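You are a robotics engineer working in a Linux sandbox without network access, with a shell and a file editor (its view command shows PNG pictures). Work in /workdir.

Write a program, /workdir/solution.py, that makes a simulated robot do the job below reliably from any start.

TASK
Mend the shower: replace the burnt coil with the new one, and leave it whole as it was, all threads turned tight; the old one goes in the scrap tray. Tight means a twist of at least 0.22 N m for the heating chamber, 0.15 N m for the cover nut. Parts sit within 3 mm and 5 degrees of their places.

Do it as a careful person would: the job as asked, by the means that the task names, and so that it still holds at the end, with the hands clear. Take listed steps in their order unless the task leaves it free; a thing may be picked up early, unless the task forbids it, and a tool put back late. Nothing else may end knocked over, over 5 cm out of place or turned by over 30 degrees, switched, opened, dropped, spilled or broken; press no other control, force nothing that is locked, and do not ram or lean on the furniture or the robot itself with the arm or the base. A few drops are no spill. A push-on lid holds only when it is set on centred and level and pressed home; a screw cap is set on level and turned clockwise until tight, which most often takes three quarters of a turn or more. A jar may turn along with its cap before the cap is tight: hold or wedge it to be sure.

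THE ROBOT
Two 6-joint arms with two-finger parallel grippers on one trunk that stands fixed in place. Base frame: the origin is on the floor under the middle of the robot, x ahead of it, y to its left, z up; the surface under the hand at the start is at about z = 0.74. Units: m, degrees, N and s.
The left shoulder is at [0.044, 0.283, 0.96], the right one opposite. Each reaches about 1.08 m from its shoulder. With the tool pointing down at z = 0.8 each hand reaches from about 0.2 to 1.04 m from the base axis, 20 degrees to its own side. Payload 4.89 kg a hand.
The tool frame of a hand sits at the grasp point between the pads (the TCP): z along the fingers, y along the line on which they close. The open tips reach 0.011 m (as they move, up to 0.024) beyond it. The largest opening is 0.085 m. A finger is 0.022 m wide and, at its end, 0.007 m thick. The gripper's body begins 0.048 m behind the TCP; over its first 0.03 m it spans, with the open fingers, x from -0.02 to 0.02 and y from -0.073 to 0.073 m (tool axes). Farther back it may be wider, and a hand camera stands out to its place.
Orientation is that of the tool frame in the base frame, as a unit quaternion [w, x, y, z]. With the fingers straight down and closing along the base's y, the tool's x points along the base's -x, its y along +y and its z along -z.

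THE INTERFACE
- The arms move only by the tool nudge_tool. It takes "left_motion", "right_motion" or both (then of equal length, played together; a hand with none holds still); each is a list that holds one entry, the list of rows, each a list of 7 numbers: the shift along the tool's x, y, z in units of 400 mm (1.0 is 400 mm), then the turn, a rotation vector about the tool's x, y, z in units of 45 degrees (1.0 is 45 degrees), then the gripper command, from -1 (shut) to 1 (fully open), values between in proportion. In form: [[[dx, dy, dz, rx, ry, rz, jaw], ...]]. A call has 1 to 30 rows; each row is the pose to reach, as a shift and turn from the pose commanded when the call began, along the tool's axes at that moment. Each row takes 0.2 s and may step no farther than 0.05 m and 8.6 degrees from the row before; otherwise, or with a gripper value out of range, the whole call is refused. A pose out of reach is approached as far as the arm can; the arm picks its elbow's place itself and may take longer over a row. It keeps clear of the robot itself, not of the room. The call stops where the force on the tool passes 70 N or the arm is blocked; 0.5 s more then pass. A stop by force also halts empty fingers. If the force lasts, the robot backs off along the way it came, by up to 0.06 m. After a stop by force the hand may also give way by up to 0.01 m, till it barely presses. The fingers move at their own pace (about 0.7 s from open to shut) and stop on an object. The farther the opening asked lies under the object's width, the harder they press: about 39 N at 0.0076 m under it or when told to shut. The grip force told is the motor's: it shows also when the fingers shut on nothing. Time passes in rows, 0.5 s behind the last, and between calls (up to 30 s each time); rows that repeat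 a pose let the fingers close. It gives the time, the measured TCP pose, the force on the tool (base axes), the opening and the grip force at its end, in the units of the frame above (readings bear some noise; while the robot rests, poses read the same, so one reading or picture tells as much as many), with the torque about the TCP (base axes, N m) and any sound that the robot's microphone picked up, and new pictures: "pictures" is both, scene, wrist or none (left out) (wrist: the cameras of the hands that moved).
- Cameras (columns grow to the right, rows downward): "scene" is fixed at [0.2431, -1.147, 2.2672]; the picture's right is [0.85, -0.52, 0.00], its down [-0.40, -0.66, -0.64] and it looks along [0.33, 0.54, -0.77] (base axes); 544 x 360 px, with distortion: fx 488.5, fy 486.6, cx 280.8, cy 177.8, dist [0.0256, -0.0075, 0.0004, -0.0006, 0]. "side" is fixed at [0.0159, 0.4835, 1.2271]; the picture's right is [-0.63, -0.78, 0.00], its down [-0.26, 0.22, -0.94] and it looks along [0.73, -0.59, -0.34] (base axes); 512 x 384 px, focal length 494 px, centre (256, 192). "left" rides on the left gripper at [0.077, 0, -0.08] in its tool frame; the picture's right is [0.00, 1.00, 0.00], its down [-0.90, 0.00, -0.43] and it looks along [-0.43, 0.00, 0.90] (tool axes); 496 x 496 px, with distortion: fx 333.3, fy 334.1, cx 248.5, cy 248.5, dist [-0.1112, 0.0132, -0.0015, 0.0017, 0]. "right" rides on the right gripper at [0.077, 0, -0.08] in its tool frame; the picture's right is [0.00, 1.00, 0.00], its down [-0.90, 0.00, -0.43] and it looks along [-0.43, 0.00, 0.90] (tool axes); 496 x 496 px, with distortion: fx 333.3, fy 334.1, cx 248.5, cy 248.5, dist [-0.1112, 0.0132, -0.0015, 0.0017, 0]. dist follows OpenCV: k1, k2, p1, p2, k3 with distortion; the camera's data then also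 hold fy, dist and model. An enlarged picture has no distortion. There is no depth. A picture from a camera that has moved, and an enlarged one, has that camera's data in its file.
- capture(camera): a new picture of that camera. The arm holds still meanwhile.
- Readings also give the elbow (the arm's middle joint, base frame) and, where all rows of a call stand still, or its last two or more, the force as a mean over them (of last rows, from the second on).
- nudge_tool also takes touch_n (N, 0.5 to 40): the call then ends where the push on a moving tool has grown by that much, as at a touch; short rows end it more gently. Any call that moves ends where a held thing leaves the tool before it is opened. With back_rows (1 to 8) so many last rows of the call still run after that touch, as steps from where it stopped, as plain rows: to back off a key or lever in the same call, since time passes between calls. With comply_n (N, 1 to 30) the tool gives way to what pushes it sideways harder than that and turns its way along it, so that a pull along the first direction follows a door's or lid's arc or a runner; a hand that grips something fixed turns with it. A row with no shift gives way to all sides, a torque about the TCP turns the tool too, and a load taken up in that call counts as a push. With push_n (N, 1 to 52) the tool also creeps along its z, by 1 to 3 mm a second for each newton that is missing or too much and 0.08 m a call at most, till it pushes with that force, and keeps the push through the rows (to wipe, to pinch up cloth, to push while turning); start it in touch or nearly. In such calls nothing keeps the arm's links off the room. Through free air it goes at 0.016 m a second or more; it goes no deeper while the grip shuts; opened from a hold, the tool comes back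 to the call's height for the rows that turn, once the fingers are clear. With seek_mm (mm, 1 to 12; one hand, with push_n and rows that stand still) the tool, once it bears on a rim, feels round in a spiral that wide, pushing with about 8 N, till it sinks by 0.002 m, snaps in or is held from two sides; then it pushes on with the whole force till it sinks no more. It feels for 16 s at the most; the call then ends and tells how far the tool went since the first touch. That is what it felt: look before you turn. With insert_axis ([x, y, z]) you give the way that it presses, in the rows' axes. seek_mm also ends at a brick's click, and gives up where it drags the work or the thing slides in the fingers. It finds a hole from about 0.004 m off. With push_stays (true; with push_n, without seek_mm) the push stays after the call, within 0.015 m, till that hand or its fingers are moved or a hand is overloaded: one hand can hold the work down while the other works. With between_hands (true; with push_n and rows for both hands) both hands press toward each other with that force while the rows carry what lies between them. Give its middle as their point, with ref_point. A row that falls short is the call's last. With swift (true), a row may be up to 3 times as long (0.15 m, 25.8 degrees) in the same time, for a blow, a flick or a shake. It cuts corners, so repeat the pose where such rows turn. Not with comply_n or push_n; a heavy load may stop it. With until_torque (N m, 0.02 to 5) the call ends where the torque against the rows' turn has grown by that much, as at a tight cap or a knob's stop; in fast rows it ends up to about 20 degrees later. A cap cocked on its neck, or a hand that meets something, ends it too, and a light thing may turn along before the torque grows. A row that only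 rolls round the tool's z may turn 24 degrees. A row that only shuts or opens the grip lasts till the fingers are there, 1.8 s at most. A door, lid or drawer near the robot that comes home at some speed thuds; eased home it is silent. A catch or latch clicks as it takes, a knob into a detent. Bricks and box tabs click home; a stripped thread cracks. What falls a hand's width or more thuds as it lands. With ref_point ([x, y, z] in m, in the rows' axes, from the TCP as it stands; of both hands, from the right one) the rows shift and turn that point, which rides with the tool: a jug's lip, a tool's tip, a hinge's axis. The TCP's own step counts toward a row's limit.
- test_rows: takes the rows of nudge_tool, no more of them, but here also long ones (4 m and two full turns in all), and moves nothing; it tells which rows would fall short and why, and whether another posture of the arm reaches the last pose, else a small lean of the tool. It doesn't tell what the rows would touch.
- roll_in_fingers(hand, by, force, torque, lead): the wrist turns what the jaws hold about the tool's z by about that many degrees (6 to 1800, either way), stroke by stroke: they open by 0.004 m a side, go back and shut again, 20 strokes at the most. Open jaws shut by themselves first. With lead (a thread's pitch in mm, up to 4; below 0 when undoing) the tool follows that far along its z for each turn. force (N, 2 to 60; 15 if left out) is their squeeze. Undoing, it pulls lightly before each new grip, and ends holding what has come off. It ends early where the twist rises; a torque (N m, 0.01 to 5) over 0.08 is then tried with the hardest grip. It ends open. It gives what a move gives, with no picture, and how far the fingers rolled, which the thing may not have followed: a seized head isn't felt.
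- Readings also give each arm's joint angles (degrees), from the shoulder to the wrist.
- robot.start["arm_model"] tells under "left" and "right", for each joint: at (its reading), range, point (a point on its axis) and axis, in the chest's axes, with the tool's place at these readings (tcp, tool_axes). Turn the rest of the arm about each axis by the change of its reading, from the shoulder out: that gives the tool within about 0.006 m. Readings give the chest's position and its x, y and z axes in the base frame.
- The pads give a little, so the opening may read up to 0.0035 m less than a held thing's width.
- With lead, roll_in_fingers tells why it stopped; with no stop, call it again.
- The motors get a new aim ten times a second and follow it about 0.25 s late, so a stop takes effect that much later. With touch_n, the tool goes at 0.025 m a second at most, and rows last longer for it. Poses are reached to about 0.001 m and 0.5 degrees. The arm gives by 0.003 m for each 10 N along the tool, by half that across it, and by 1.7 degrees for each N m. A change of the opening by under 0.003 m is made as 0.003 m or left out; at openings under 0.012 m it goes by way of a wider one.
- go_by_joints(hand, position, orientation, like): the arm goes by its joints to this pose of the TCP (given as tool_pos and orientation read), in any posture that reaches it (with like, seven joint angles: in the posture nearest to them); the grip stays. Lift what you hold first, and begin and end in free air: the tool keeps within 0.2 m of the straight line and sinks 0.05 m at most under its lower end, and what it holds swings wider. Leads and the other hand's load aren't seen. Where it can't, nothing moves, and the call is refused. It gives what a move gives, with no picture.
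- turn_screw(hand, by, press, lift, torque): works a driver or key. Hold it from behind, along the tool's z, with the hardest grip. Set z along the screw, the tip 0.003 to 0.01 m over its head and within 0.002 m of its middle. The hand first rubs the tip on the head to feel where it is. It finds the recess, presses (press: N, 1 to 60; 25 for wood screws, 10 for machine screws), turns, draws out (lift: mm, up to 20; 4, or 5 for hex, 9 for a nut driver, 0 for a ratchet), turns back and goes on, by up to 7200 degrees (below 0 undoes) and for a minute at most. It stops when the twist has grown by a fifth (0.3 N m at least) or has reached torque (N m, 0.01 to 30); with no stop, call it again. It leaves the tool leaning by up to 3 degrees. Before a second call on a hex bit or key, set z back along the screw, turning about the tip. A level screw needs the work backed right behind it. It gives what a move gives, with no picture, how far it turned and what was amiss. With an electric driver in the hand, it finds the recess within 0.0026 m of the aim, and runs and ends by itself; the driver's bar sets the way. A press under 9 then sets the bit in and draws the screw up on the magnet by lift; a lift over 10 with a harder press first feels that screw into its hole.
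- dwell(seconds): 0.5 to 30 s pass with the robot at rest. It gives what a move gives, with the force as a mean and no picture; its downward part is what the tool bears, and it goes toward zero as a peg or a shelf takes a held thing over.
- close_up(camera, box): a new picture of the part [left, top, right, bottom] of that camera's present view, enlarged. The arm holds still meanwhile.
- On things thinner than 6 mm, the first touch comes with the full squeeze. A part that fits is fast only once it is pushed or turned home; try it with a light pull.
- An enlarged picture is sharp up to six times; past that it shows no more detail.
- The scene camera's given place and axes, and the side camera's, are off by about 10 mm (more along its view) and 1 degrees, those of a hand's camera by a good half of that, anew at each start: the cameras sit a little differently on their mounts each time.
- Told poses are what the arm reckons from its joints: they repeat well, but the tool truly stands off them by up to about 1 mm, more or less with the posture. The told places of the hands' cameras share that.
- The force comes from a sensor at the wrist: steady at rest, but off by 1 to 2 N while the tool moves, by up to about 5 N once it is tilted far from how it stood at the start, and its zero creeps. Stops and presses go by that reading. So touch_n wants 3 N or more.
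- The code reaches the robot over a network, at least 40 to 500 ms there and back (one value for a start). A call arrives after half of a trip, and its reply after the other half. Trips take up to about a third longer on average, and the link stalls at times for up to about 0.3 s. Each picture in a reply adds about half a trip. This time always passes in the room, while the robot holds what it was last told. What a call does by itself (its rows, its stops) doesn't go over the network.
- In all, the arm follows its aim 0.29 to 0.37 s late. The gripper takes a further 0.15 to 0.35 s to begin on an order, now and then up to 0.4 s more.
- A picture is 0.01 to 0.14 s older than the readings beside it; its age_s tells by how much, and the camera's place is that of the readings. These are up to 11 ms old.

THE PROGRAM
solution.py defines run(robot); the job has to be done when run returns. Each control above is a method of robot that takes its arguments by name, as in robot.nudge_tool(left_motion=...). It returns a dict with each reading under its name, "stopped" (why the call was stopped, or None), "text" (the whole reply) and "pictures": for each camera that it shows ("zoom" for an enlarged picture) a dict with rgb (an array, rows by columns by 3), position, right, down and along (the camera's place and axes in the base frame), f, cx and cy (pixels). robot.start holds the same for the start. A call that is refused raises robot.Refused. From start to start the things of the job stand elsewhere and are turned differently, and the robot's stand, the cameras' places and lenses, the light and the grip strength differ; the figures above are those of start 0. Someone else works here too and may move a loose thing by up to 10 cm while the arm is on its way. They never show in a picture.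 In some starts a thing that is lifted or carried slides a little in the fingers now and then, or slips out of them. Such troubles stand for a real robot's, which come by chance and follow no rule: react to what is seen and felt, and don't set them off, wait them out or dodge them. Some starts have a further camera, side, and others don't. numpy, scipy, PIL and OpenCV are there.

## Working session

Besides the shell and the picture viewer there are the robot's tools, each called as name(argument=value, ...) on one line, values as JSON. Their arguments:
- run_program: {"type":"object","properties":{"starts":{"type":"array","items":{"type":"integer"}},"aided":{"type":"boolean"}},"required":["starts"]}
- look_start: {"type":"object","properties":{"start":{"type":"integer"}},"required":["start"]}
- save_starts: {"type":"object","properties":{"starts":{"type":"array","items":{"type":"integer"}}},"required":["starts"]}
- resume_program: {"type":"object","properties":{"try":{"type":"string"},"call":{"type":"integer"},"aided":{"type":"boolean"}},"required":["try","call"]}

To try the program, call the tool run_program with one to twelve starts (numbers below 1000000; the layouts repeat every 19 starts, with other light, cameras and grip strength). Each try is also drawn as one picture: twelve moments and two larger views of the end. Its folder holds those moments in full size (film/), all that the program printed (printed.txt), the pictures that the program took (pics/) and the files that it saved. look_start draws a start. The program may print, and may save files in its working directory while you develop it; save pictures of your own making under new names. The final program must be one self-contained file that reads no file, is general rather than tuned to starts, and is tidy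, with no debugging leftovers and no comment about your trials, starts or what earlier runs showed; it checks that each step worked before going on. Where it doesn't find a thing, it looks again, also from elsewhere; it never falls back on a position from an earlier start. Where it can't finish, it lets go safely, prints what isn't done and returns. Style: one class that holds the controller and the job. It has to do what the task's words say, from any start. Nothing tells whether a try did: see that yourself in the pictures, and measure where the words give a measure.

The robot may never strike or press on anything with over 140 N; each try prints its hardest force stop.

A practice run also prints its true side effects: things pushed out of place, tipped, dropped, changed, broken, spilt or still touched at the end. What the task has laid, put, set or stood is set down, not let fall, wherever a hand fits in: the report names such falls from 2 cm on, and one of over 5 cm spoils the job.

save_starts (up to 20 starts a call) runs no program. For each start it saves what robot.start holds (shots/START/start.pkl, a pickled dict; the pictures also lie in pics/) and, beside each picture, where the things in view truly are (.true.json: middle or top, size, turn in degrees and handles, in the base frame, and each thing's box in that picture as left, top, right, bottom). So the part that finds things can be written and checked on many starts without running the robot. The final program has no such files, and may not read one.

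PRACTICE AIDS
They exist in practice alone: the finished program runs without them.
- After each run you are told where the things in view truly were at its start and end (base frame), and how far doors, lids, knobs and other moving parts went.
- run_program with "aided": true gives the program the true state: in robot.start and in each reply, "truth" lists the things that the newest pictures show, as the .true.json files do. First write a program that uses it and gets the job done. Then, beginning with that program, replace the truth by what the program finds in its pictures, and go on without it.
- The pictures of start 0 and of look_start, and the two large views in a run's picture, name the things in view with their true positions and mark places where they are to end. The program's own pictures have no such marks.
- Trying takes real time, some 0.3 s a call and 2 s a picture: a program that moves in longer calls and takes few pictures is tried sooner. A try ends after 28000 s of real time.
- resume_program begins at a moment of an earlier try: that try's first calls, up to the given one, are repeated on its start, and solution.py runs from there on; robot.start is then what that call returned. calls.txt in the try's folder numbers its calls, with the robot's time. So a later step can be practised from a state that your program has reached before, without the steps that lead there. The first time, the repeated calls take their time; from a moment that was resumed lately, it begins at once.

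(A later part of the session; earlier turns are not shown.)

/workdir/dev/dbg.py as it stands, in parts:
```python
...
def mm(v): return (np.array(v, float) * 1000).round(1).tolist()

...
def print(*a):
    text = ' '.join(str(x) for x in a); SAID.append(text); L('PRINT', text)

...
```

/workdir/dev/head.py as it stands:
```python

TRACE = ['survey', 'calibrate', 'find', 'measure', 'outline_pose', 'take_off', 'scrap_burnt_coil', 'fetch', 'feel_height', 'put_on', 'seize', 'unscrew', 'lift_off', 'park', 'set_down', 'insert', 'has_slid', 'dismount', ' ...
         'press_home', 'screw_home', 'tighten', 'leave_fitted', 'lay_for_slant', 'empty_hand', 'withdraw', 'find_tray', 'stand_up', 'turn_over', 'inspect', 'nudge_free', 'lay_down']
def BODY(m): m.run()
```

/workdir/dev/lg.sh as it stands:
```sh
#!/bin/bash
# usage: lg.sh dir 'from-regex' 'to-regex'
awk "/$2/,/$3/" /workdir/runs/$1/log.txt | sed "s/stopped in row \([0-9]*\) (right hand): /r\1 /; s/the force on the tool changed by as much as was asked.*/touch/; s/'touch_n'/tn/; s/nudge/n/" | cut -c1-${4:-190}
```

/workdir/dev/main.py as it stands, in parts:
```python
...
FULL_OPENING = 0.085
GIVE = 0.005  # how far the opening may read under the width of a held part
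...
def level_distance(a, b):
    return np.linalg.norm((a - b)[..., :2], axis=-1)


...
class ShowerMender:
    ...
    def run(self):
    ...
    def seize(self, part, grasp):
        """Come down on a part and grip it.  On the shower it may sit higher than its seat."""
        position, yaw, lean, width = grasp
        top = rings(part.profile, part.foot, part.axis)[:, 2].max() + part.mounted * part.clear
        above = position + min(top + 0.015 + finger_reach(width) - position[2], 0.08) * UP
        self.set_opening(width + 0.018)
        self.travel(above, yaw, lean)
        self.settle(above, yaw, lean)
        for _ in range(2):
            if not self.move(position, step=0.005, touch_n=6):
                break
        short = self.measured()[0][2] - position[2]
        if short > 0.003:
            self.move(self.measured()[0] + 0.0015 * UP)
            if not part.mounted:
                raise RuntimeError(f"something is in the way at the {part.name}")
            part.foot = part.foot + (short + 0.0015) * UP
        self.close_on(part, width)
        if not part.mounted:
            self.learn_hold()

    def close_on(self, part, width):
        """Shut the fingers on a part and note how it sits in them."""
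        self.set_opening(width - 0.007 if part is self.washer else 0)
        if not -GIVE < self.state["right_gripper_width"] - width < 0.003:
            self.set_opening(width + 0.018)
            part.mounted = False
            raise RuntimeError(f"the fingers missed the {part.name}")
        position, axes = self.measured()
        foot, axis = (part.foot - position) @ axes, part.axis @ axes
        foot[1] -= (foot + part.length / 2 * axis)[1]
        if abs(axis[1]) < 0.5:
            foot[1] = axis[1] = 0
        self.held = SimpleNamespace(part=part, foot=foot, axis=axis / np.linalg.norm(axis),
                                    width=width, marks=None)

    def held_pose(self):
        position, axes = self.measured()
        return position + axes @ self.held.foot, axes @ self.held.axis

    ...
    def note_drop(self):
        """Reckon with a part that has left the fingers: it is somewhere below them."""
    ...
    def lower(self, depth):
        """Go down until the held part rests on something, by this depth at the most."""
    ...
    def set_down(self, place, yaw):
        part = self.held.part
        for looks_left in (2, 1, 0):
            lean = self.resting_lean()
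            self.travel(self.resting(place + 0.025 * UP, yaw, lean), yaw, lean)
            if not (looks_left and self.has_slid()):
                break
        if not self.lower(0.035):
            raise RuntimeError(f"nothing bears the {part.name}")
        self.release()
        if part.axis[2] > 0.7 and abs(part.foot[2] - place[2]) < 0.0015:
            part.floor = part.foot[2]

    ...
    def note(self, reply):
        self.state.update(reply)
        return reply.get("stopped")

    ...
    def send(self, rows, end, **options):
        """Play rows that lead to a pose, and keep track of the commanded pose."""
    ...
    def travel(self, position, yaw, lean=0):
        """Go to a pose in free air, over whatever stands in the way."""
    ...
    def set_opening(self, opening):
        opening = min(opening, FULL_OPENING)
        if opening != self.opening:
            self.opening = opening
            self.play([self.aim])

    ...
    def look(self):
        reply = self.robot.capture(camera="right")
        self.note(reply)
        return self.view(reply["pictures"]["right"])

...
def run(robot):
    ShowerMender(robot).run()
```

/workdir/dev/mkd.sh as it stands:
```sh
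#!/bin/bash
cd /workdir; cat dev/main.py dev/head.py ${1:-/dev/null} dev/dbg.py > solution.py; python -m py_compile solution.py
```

View /workdir/dev/v.png

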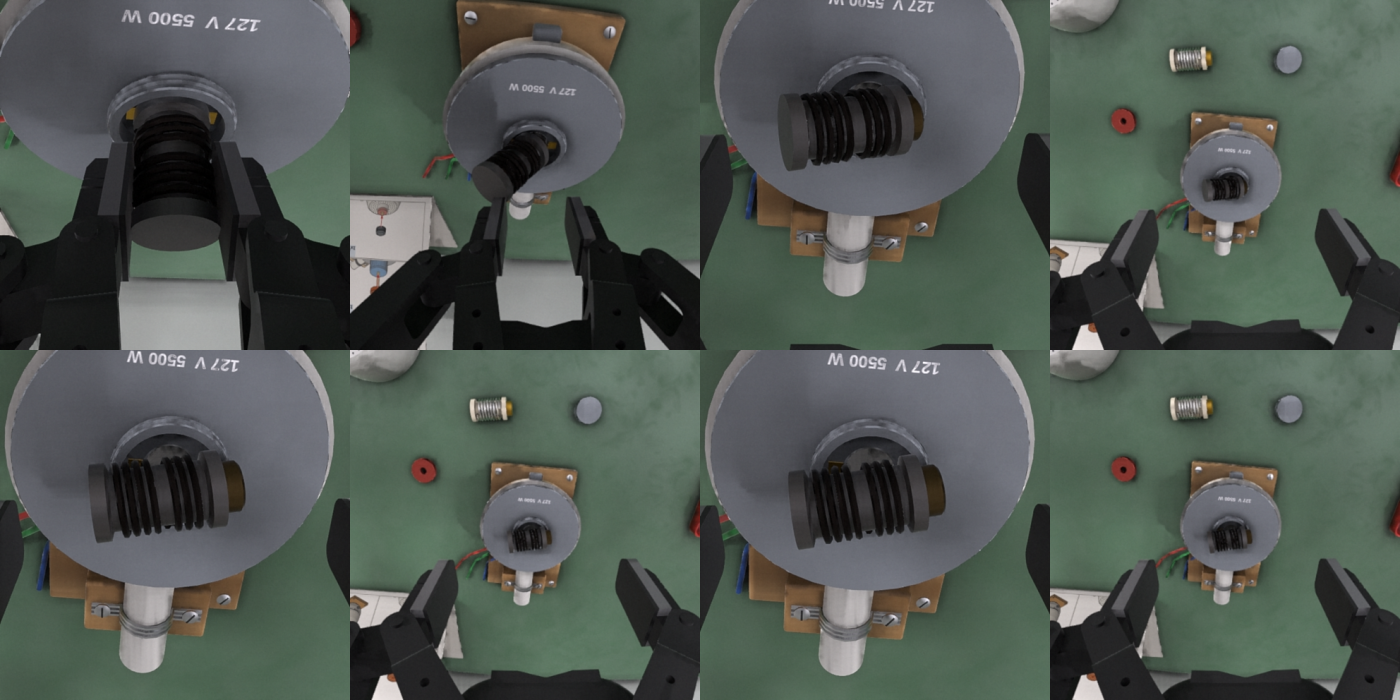

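```bash
cd /workdir/dev; python - <<'E'
s=open('main.py').read()
def rep(a,b,n=1):
    global s
    assert s.count(a)==n,(a,s.count(a)); s=s.replace(a,b)
rep('''        self.set_opening(width + 0.018)
        self.travel(above, yaw, lean)
''','''        self.set_opening(FULL_OPENING if part.mounted else width + 0.018)
        self.travel(above, yaw, lean)
''')
rep('''        if not -GIVE < self.state["right_gripper_width"] - width < 0.003:
            self.set_opening(width + 0.018)
''','''        found = self.state["right_gripper_width"]
        if part.snaps and part.mounted:
            width = max(width, found)  # a coil that has fallen across its socket is wider
        if not -GIVE < found - width < 0.003:
            self.set_opening(max(width, found) + 0.018)
''')
rep("if not self.lower(0.035):","if not self.lower(0.05):")
open('main.py','w').write(s)
E
cat > x4.py <<'E'
def BODY(m):
    rng = np.random.default_rng(int(m.robot.start['right_tool_pos'][0] * 1e4) + int(m.robot.start['pictures']['right']['rgb'].sum()) % 1000)
    keep, done = m.play, set()
    def play(poses, **options):
        if m.held and len(poses) > 4 and not options:
            part = m.held.part
            key = part.name, level_distance(poses[-1][0], m.shower) < 0.05
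            low = [k for k, (p, a) in enumerate(poses[:27]) if 0.015 < (p + a @ m.held.foot)[2] - m.table < 0.06]
            if key not in done and low:
                done.add(key)
                if rng.random() < 0.3:
                    k = rng.choice(low); batch = poses[:k + 3]
                    rows = m.rows(m.aim, batch, m.opening); m.opening = min(m.held.width + 0.008, FULL_OPENING)
                    for row in rows[k:]: row[-1] = m.opening / FULL_OPENING * 2 - 1
                    m.send(rows, batch[-1])
                    m.note(m.robot.dwell(seconds=2)); m.note(m.robot.capture(camera='scene')); m.look()
                    t = m.robot.truth[part.name]; foot = m.held_pose()[0]
                    print('DROP', part.name, 'up' if key[1] else 'down', k, 'from', round(1000 * (foot[2] - m.table)), 'at', mm(np.array(t['centre']) - np.r_[foot[:2], m.table]), 'tilt', t['tilt'], part.name in m.robot.fresh)
                    m.note_drop()
        return keep(poses, **options)
    m.play = play
    m.run()
E
cd ..; dev/mkd.sh dev/x4.py
```

```text
(no output)
```

run_program(starts=[124,125,126,127,128,129,130,131,132,133,134,135], aided=true)

```text
start 124: the program ran to its end; ended at 651 s after 326 calls; force stops 0; side effects: none; picture: runs/026_start124/film.png
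truly, at the start (base frame, m): spray cover middle [0.86, -0.2, 0.859], turned -90.0 degrees; rubber washer middle [0.86, -0.2, 0.907], turned -90.0 degrees; new coil middle [0.879, -0.359, 0.753], turned -3.0 degrees; cover nut middle [0.86, -0.2, 0.921], turned -90.0 degrees; shower scrap top [0.82, 0.13, 0.744], turned -90.0 degrees
truly, at the end (base frame, m): spray cover middle [0.86, -0.2, 0.859], turned -89.0 degrees; rubber washer middle [0.859, -0.2, 0.907], turned -89.0 degrees; new coil middle [0.86, -0.2, 0.834], turned 56.0 degrees; heating chamber middle [0.86, -0.2, 0.869], turned -166.0 degrees; cover nut middle [0.86, -0.2, 0.921], turned 98.0 degrees; burnt coil middle [0.815, 0.126, 0.769], turned -69.0 degrees; shower scrap top [0.82, 0.13, 0.744], turned -90.0 degrees
t=651.2 calls=326 wall=858 cpu=12 The shower is mended.

start 125: the program ran to its end; ended at 681 s after 355 calls; force stops 0; side effects: none; picture: runs/026_start125/film.png
truly, at the start (base frame, m): spray cover middle [0.81, -0.1, 0.859], turned -90.0 degrees; rubber washer middle [0.81, -0.1, 0.907], turned -90.0 degrees; new coil middle [0.758, -0.313, 0.753], turned 80.0 degrees; cover nut middle [0.81, -0.1, 0.921], turned -90.0 degrees; shower scrap top [0.77, 0.23, 0.744], turned -90.0 degrees
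truly, at the end (base frame, m): spray cover middle [0.81, -0.1, 0.859], turned -90.0 degrees; rubber washer middle [0.81, -0.101, 0.907], turned -3.0 degrees; new coil middle [0.81, -0.1, 0.834], turned 101.0 degrees; heating chamber middle [0.81, -0.1, 0.869], turned 149.0 degrees; cover nut middle [0.81, -0.1, 0.921], turned 60.0 degrees; burnt coil middle [0.769, 0.226, 0.769], turned -69.0 degrees; shower scrap top [0.77, 0.23, 0.744], turned -90.0 degrees
t=681.0 calls=355 wall=915 cpu=13 The shower is mended.

start 126: the program ran to its end; ended at 792 s after 370 calls; force stops 0; side effects: none; picture: runs/026_start126/film.png
truly, at the start (base frame, m): spray cover middle [0.76, -0.2, 0.859], turned -90.0 degrees; rubber washer middle [0.76, -0.2, 0.907], turned -90.0 degrees; new coil middle [0.744, -0.423, 0.753], turned -131.0 degrees; cover nut middle [0.76, -0.2, 0.921], turned -90.0 degrees; shower scrap top [0.72, 0.13, 0.744], turned -90.0 degrees
truly, at the end (base frame, m): spray cover middle [0.76, -0.2, 0.859], turned -91.0 degrees; rubber washer middle [0.759, -0.2, 0.907], turned -34.0 degrees; new coil middle [0.76, -0.2, 0.834], turned -173.0 degrees; heating chamber middle [0.76, -0.2, 0.869], turned 178.0 degrees; cover nut middle [0.76, -0.2, 0.921], turned -168.0 degrees; burnt coil middle [0.717, 0.124, 0.769], turned -70.0 degrees; shower scrap top [0.72, 0.13, 0.744], turned -90.0 degrees
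t=792.3 calls=370 wall=1000 cpu=18 The shower is mended.

start 127: the program ran to its end; ended at 680 s after 323 calls; force stops 0; side effects: none; picture: runs/026_start127/film.png
truly, at the start (base frame, m): spray cover middle [0.81, -0.1, 0.859], turned -90.0 degrees; rubber washer middle [0.81, -0.1, 0.907], turned -90.0 degrees; new coil middle [0.661, -0.391, 0.753], turned -34.0 degrees; cover nut middle [0.81, -0.1, 0.921], turned -90.0 degrees; shower scrap top [0.77, 0.23, 0.744], turned -90.0 degrees
truly, at the end (base frame, m): spray cover middle [0.809, -0.1, 0.859], turned -91.0 degrees; rubber washer middle [0.81, -0.1, 0.907], turned -90.0 degrees; new coil middle [0.81, -0.1, 0.834], turned -165.0 degrees; heating chamber middle [0.81, -0.1, 0.869], turned 148.0 degrees; cover nut middle [0.81, -0.1, 0.921], turned 43.0 degrees; burnt coil middle [0.769, 0.227, 0.769], turned -69.0 degrees; shower scrap top [0.77, 0.23, 0.744], turned -90.0 degrees
t=679.6 calls=323 wall=917 cpu=12 The shower is mended.

start 128: the program ran to its end; ended at 658 s after 326 calls; force stops 0; side effects: none; picture: runs/026_start128/film.png
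truly, at the start (base frame, m): spray cover middle [0.91, -0.2, 0.859], turned -90.0 degrees; rubber washer middle [0.91, -0.2, 0.907], turned -90.0 degrees; new coil middle [0.913, -0.537, 0.753], turned -12.0 degrees; cover nut middle [0.91, -0.2, 0.921], turned -90.0 degrees; shower scrap top [0.87, 0.13, 0.744], turned -90.0 degrees
truly, at the end (base frame, m): spray cover middle [0.91, -0.2, 0.859], turned -91.0 degrees; rubber washer middle [0.909, -0.2, 0.907], turned -92.0 degrees; new coil middle [0.91, -0.2, 0.834], turned -162.0 degrees; heating chamber middle [0.91, -0.2, 0.869], turned 148.0 degrees; cover nut middle [0.91, -0.2, 0.921], turned -18.0 degrees; burnt coil middle [0.866, 0.128, 0.769], turned -70.0 degrees; shower scrap top [0.87, 0.13, 0.744], turned -90.0 degrees
t=658.0 calls=326 wall=862 cpu=13 The shower is mended.

start 129: the program ran to its end; ended at 742 s after 315 calls; force stops 0; side effects: none; picture: runs/026_start129/film.png
truly, at the start (base frame, m): spray cover middle [0.81, -0.15, 0.859], turned -90.0 degrees; rubber washer middle [0.81, -0.15, 0.907], turned -90.0 degrees; new coil middle [0.8, -0.45, 0.753], turned -172.0 degrees; cover nut middle [0.81, -0.15, 0.921], turned -90.0 degrees; shower scrap top [0.77, 0.18, 0.744], turned -90.0 degrees
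truly, at the end (base frame, m): spray cover middle [0.81, -0.15, 0.859], turned -90.0 degrees; rubber washer middle [0.81, -0.15, 0.907], turned -33.0 degrees; new coil middle [0.81, -0.15, 0.834], turned -156.0 degrees; heating chamber middle [0.81, -0.15, 0.869], turned 152.0 degrees; cover nut middle [0.81, -0.15, 0.921], turned -25.0 degrees; burnt coil middle [0.763, 0.175, 0.769], turned -69.0 degrees; shower scrap top [0.77, 0.18, 0.744], turned -90.0 degrees
t=742.3 calls=315 wall=958 cpu=12 The shower is mended.

start 130: the program ran to its end; ended at 585 s after 314 calls; force stops 0; side effects: none; picture: runs/026_start130/film.png
truly, at the start (base frame, m): spray cover middle [0.86, -0.1, 0.859], turned -90.0 degrees; rubber washer middle [0.86, -0.1, 0.907], turned -90.0 degrees; new coil middle [0.832, -0.392, 0.753], turned -133.0 degrees; cover nut middle [0.86, -0.1, 0.921], turned -90.0 degrees; shower scrap top [0.82, 0.23, 0.744], turned -90.0 degrees
truly, at the end (base frame, m): spray cover middle [0.86, -0.1, 0.859], turned -90.0 degrees; rubber washer middle [0.859, -0.1, 0.907], turned -123.0 degrees; new coil middle [0.86, -0.1, 0.834], turned -178.0 degrees; heating chamber middle [0.86, -0.1, 0.869], turned -155.0 degrees; cover nut middle [0.86, -0.1, 0.921], turned -28.0 degrees; burnt coil middle [0.818, 0.228, 0.769], turned -70.0 degrees; shower scrap top [0.82, 0.23, 0.744], turned -90.0 degrees
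t=585.1 calls=314 wall=819 cpu=12 The shower is mended.

start 131: the program ran to its end; ended at 500 s after 227 calls; force stops 0; side effects: none; picture: runs/026_start131/film.png
truly, at the start (base frame, m): spray cover middle [0.86, -0.2, 0.859], turned -90.0 degrees; rubber washer middle [0.86, -0.2, 0.907], turned -90.0 degrees; new coil middle [0.788, -0.39, 0.753], turned -51.0 degrees; cover nut middle [0.86, -0.2, 0.921], turned -90.0 degrees; shower scrap top [0.82, 0.13, 0.744], turned -90.0 degrees
truly, at the end (base frame, m): scale sieve middle [0.74, -0.52, 0.804], turned -33.0 degrees; spray cover middle [0.628, -0.357, 0.784], turned -107.0 degrees; rubber washer middle [0.765, -0.068, 0.744], turned -82.0 degrees; new coil middle [0.788, -0.39, 0.753], turned -51.0 degrees; heating chamber middle [0.74, -0.52, 0.794], turned -32.0 degrees; cover nut middle [0.699, -0.2, 0.75], turned -167.0 degrees; burnt coil middle [0.815, 0.126, 0.769], turned -68.0 degrees; shower scrap top [0.82, 0.13, 0.744], turned -90.0 degrees
t=500.0 calls=227 wall=587 cpu=9 Stopped: something is in the way at the new coil. Not done: fit the new coil, fit the heating chamber, fit the spray cover, fit the rubber washer, fit the cover nut.

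start 132: the program ran to its end; ended at 687 s after 360 calls; force stops 0; side effects: none; picture: runs/026_start132/film.png
truly, at the start (base frame, m): spray cover middle [0.76, -0.15, 0.859], turned -90.0 degrees; rubber washer middle [0.76, -0.15, 0.907], turned -90.0 degrees; new coil middle [0.753, -0.27, 0.753], turned 62.0 degrees; cover nut middle [0.76, -0.15, 0.921], turned -90.0 degrees; shower scrap top [0.72, 0.18, 0.744], turned -90.0 degrees
truly, at the end (base frame, m): scale sieve middle [0.803, -0.263, 0.804], turned 99.0 degrees; spray cover middle [0.58, -0.34, 0.784], turned -107.0 degrees; rubber washer middle [0.7, 0.0, 0.744], turned -78.0 degrees; new coil middle [0.76, -0.15, 0.834], turned -168.0 degrees; heating chamber middle [0.804, -0.263, 0.794], turned 96.0 degrees; cover nut middle [0.601, -0.16, 0.75], turned -169.0 degrees; burnt coil middle [0.717, 0.176, 0.769], turned -68.0 degrees; shower scrap top [0.72, 0.18, 0.744], turned -90.0 degrees
t=687.1 calls=360 wall=735 cpu=14 Stopped: the heating chamber was not found. Not done: fit the heating chamber, fit the spray cover, fit the rubber washer, fit the cover nut.

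start 133: the program ran to its end; ended at 575 s after 325 calls; force stops 0; side effects: none; picture: runs/026_start133/film.png
truly, at the start (base frame, m): spray cover middle [0.76, -0.1, 0.859], turned -90.0 degrees; rubber washer middle [0.76, -0.1, 0.907], turned -90.0 degrees; new coil middle [0.783, -0.382, 0.753], turned -135.0 degrees; cover nut middle [0.76, -0.1, 0.921], turned -90.0 degrees; shower scrap top [0.72, 0.23, 0.744], turned -90.0 degrees; scrap tray middle [0.72, 0.23, 0.751], turned -90.0 degrees
truly, at the end (base frame, m): spray cover middle [0.76, -0.1, 0.859], turned -89.0 degrees; rubber washer middle [0.76, -0.1, 0.907], turned -121.0 degrees; new coil middle [0.76, -0.1, 0.834], turned -130.0 degrees; heating chamber middle [0.76, -0.1, 0.869], turned 140.0 degrees; cover nut middle [0.76, -0.1, 0.921], turned -22.0 degrees; shower scrap top [0.72, 0.23, 0.744], turned -90.0 degrees
t=575.0 calls=325 wall=793 cpu=13 The shower is mended.

start 134: the program ran to its end; ended at 554 s after 296 calls; force stops 0; side effects: none; picture: runs/026_start134/film.png
truly, at the start (base frame, m): spray cover middle [0.91, -0.2, 0.859], turned -90.0 degrees; rubber washer middle [0.91, -0.2, 0.907], turned -90.0 degrees; new coil middle [0.771, -0.262, 0.753], turned 98.0 degrees; cover nut middle [0.91, -0.2, 0.921], turned -90.0 degrees; shower scrap top [0.87, 0.13, 0.744], turned -90.0 degrees
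truly, at the end (base frame, m): spray cover middle [0.91, -0.2, 0.859], turned -93.0 degrees; rubber washer middle [0.909, -0.2, 0.907], turned -97.0 degrees; new coil middle [0.91, -0.2, 0.834], turned -174.0 degrees; heating chamber middle [0.91, -0.2, 0.869], turned 149.0 degrees; cover nut middle [0.91, -0.2, 0.921], turned -22.0 degrees; burnt coil middle [0.866, 0.128, 0.769], turned -70.0 degrees; shower scrap top [0.87, 0.13, 0.744], turned -90.0 degrees
t=553.9 calls=296 wall=771 cpu=12 The shower is mended.

start 135: the program ran to its end; ended at 632 s after 329 calls; force stops 0; side effects: none; picture: runs/026_start135/film.png
truly, at the start (base frame, m): spray cover middle [0.91, -0.2, 0.859], turned -90.0 degrees; rubber washer middle [0.91, -0.2, 0.907], turned -90.0 degrees; new coil middle [0.821, -0.222, 0.753], turned -100.0 degrees; cover nut middle [0.91, -0.2, 0.921], turned -90.0 degrees; shower scrap top [0.87, 0.13, 0.744], turned -90.0 degrees
truly, at the end (base frame, m): spray cover middle [0.909, -0.2, 0.859], turned -87.0 degrees; rubber washer middle [0.909, -0.2, 0.907], turned -119.0 degrees; new coil middle [0.91, -0.2, 0.834], turned 176.0 degrees; heating chamber middle [0.91, -0.2, 0.869], turned 153.0 degrees; cover nut middle [0.91, -0.2, 0.921], turned 173.0 degrees; burnt coil middle [0.867, 0.128, 0.769], turned -70.0 degrees; shower scrap top [0.87, 0.13, 0.744], turned -90.0 degrees
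t=631.9 calls=329 wall=840 cpu=13 The shower is mended.
```

```bash
cd /workdir; grep "^PRINT DROP" runs/026*/log.txt | sed 's/runs.026_start\([0-9]*\).*DROP \(.*\)/\2 s\1/' | sort | cut -c1-90; echo; for d in runs/026*; do echo $(basename $d) $(grep "^PRINT Try" $d/log.txt | grep -v slipped | sed 's/PRINT Trying again: //' | uniq -c | tr -s ' ' | tr '\n' ';' | cut -c1-260); done; dev/lg.sh 026_start131 '^> put_on.new' '^PRINT' 210 | head -24
```

```text
cover nut down 20 from 25 at [1.1, -9.7, 9.8] tilt 0 True s125
cover nut down 20 from 25 at [2.7, 4.4, 10.2] tilt 0 True s133
cover nut down 20 from 25 at [5.0, -2.0, 10.8] tilt 0 True s127
cover nut up 2 from 91 at [-20.6, -2.1, 9.8] tilt 0 True s125
heating chamber down 17 from 47 at [0.1, 18.7, 53.7] tilt 0 True s124
heating chamber down 17 from 51 at [11.8, 32.2, 54.3] tilt 0 True s130
heating chamber down 19 from 30 at [229.2, 95.4, 129.1] tilt 0 False s126
heating chamber down 21 from 25 at [0.2, 27.2, 54.4] tilt 0 True s132
heating chamber up 14 from 95 at [3.9, -11.3, 54.4] tilt 0 True s132
new coil down 23 from 39 at [21.3, 20.9, 13.7] tilt 90 True s124
new coil up 8 from 48 at [33.9, -42.6, 13.8] tilt 90 True s125
rubber washer down 10 from 25 at [0.2, -3.0, 4.9] tilt 0 True s129
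rubber washer down 10 from 25 at [11.8, -18.2, 3.8] tilt 0 True s125
rubber washer down 10 from 25 at [5.0, -8.2, 3.4] tilt 0 True s131
rubber washer down 11 from 25 at [-1.0, -1.9, 4.0] tilt 0 True s135
rubber washer down 9 from 25 at [4.2, 7.9, 4.3] tilt 0 True s130
rubber washer up 1 from 84 at [-10.8, -15.0, 4.2] tilt 0 True s133
rubber washer up 1 from 84 at [15.8, -133.5, 167.1] tilt 0 False s126
rubber washer up 1 from 93 at [-8.2, -29.6, 4.0] tilt 0 True s135
rubber washer up 1 from 99 at [-18.7, -29.4, 3.9] tilt 0 True s128
spray cover down 11 from 25 at [-15.7, 25.1, 44.9] tilt 0 True s129
spray cover down 12 from 25 at [-1.1, 15.1, 43.8] tilt 0 True s125
spray cover up 3 from 83 at [-31.3, -23.5, 43.8] tilt 0 True s125

026_start124 1 the fingers missed the cover nut.;
026_start125
026_start126
026_start127
026_start128
026_start129
026_start130
026_start131 7 something is in the way at the new coil.;
026_start132 1 the heating chamber was not found.; 1 the fingers missed the heating chamber.; 1 the heating chamber was not found.; 1 the fingers missed the heating chamber.; 1 the heating chamber was not found.; 1 the fingers missed the heating chamber.;
026_start133
026_start134
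026_start135
> put_on(new coil)
> fetch(new coil)
> take_off(new coil)
> find(new coil)
> measure(new coil, [0.7893, -0.3902, 0.7541])
  #163 t=344.8 n1  p=[720.1, 77.9, 990.0] F=[0.2, 0.3, -0.3] Tz=-0.01 w=85.1 g=0.0 j6=0.0 
  #164 t=349.2 n17  p=[779.8, -388.4, 835.8] F=[0.4, 0.4, -0.2] Tz=0.0 w=85.1 g=0.1 j6=-0.1 
  #165 t=None close {'box': [142, 168, 348, 375]}
> outline_pose(view, new coil)
< outline_pose -> ([0.8056, -0.4097, 0.7541], [-0.6324, 0.7747, 0.0])  0.1461717625273364
< measure -> True err=[1.5, 0.0, 1.1] truth=[0.788, -0.39, 0.753] yaw=-51.0 tilt=90 fresh=True 
> seize(new coil, ([0.7771, -0.3748, 0.7682], 129.2, -45, 0.0267))
  #166 t=351.6 n1  p=[779.8, -388.6, 835.7] F=[0.2, 0.8, -0.5] Tz=0.0 w=45.2 g=0.0 j6=-0.1 
  #167 t=356.5 n20  p=[776.9, -375.2, 806.2] F=[-1.9, 0.3, 0.9] Tz=0.16 w=45.2 g=0.1 j6=-135.0 
  #168 t=357.7 go_by  p=[776.4, -374.8, 806.2] F=[-1.7, 0.2, 0.8] Tz=0.15 w=45.2 g=0.1 j6=-134.9 
  #169 t=360.2 n8 {tn: 6} p=[778.7, -374.7, 775.8] F=[-1.7, 0.2, 0.4] Tz=0.17 w=45.2 g=0.1 j6=-134.8 
  #170 t=361.4 n1  p=[778.5, -374.4, 776.8] F=[-1.4, 0.2, 0.4] Tz=0.13 w=45.2 g=0.1 j6=-134.9 
! seize: something is in the way at the new coil
! fetch: something is in the way at the new coil
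! put_on: something is in the way at the new coil
PRINT Trying again: something is in the way at the new coil.
> put_on(new coil)
> fetch(new coil)
> take_off(new coil)
```

```bash
cd /workdir; python - <<'E'
import pickle,glob
for s in ('026_start131','025_start112','020_start17'):
    print(s,[l.strip()[:90] for l in open(f'runs/{s}/log.txt') if l.startswith('> seize(new')][:3])
E
grep -n "^ *169\b\|^169" runs/026_start131/calls.txt | cut -c1-400; dev/lg.sh 026_start132 'DROP heating chamber up' '^PRINT Trying again: the heating chamber was' 150 | grep -v "#" | head -30; cd dev; ls ../runs/026_start132/*.pkl | awk -F/ '{print $4}' | tr '\n' ' ' | tail -c 700
```

```text
026_start131 ['> seize(new coil, ([0.7771, -0.3748, 0.7682], 129.2, -45, 0.0267))', '> seize(new coil, ([0.7765, -0.3751, 0.7682], 129.3, -45, 0.0267))', '> seize(new coil, ([0.7765, -0.3748, 0.7682], 129.3, -45, 0.0267))']
025_start112 ['> seize(new coil, ([0.7758, -0.3751, 0.7668], 129.3, -45, 0.0267))']
020_start17 ['> seize(new coil, ([0.7762, -0.3753, 0.7664], 129, -45, 0.0267))']
169:169 360.2 s nudge_tool
PRINT DROP heating chamber up 14 from 95 at [3.9, -11.3, 54.4] tilt 0 True
! mount: the heating chamber slipped out of the fingers
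! put_on: the heating chamber slipped out of the fingers
PRINT Trying again: the heating chamber slipped out of the fingers.
> empty_hand()
> put_on(heating chamber)
> fetch(heating chamber)
> take_off(heating chamber)
> find(heating chamber)
> measure(heating chamber, [0.7999, -0.2517, 0.7936])
> outline_pose(view, heating chamber)
< outline_pose -> None  None
< measure -> False err=[-4.1, 11.3, -0.4] truth=[0.804, -0.263, 0.794] yaw=96.0 tilt=0 fresh=True 
> measure(heating chamber, [0.6189, -0.3367, 0.7696])
> outline_pose(view, heating chamber)
< outline_pose -> None  None
< measure -> False  
> measure(heating chamber, [0.8614, -0.2205, 0.7696])
> outline_pose(view, heating chamber)
< outline_pose -> ([0.8044, -0.2635, 0.7396], [0.0, 0.0, 1.0])  0.2807808414290275
> outline_pose(view, heating chamber)
< outline_pose -> None  None
< measure -> False err=[0.4, -0.5, -0.4] truth=[0.804, -0.263, 0.794] yaw=96.0 tilt=0 fresh=True 
> measure(heating chamber, [0.7173, 0.1489, 0.7696])
> outline_pose(view, heating chamber)
< outline_pose -> None  None
< measure -> False err=[0.4, -0.5, -0.4] truth=[0.804, -0.263, 0.794] yaw=96.0 tilt=0 fresh=True 
> measure(heating chamber, [0.7926, -0.2863, 0.7696])
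> outline_pose(view, heating chamber)
< outline_pose -> None  8.998747567736178
73.pkl p176.pkl p186.pkl p192.pkl p195.pkl p196.pkl p199.pkl p201.pkl p203.pkl p205.pkl p207.pkl p209.pkl p211.pkl p213.pkl p215.pkl p217.pkl p219.pkl p221.pkl p223.pkl p225.pkl p227.pkl p229.pkl p231.pkl p239.pkl p241.pkl p243.pkl p245.pkl p247.pkl p249.pkl p251.pkl p253.pkl p255.pkl p257.pkl p259.pkl p261.pkl p263.pkl p265.pkl p267.pkl p269.pkl p271.pkl p273.pkl p281.pkl p283.pkl p285.pkl p287.pkl p289.pkl p291.pkl p293.pkl p295.pkl p297.pkl p299.pkl p301.pkl p303.pkl p305.pkl p307.pkl p309.pkl p311.pkl p313.pkl p315.pkl p323.pkl p325.pkl p327.pkl p329.pkl p331.pkl p333.pkl p335.pkl p337.pkl p339.pkl p341.pkl p343.pkl p345.pkl p347.pkl p349.pkl p351.pkl p353.pkl p355.pkl p357.pkl p359.pkl 
```

```bash
cd /workdir; ls dev runs | head -100; wc -l dev/main.py
```

```text
dev:
all_left.png
all_right.png
all_scene.png
all_side.png
cal.pkl
dbg.py
e1.py
e10.py
e11.py
e12.py
e13.py
e14.py
e2.py
e3.py
e4.py
e5.py
e6.py
e7.py
e8.py
e9.py
head.py
lg.sh
lib.py
main.py
main_v1.py
main_v2.py
mk.sh
mkd.sh
mont.py
off.py
sm.py
summ.py
t1.py
t10.py
t11.py
t12.py
t2.py
t3.py
t4.py
t5.py
t6.py
t7.py
t8.py
t9.py
v.png
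v1.py
v2.png
v2.py
v3.py
v4.py
v5.py
v6.py
v7.py
v8.py
x1.py
x2.py
x3.py
x4.py

runs:
002_start0
003_start0
004_start0
005_start0
006_start0
007_start0
008_start0
009_start0
009_start1
009_start10
009_start13
009_start14
009_start15
009_start2
009_start3
009_start4
009_start5
009_start6
009_start7
010_start0
011_start0
012_start0
013_start0
014_start0
015_start0
016_start0
017_start0
017_start2
017_start3
017_start5
018_start20
018_start21
018_start23
018_start25
018_start26
018_start27
018_start28
018_start29
018_start30
1319 dev/main.py
```

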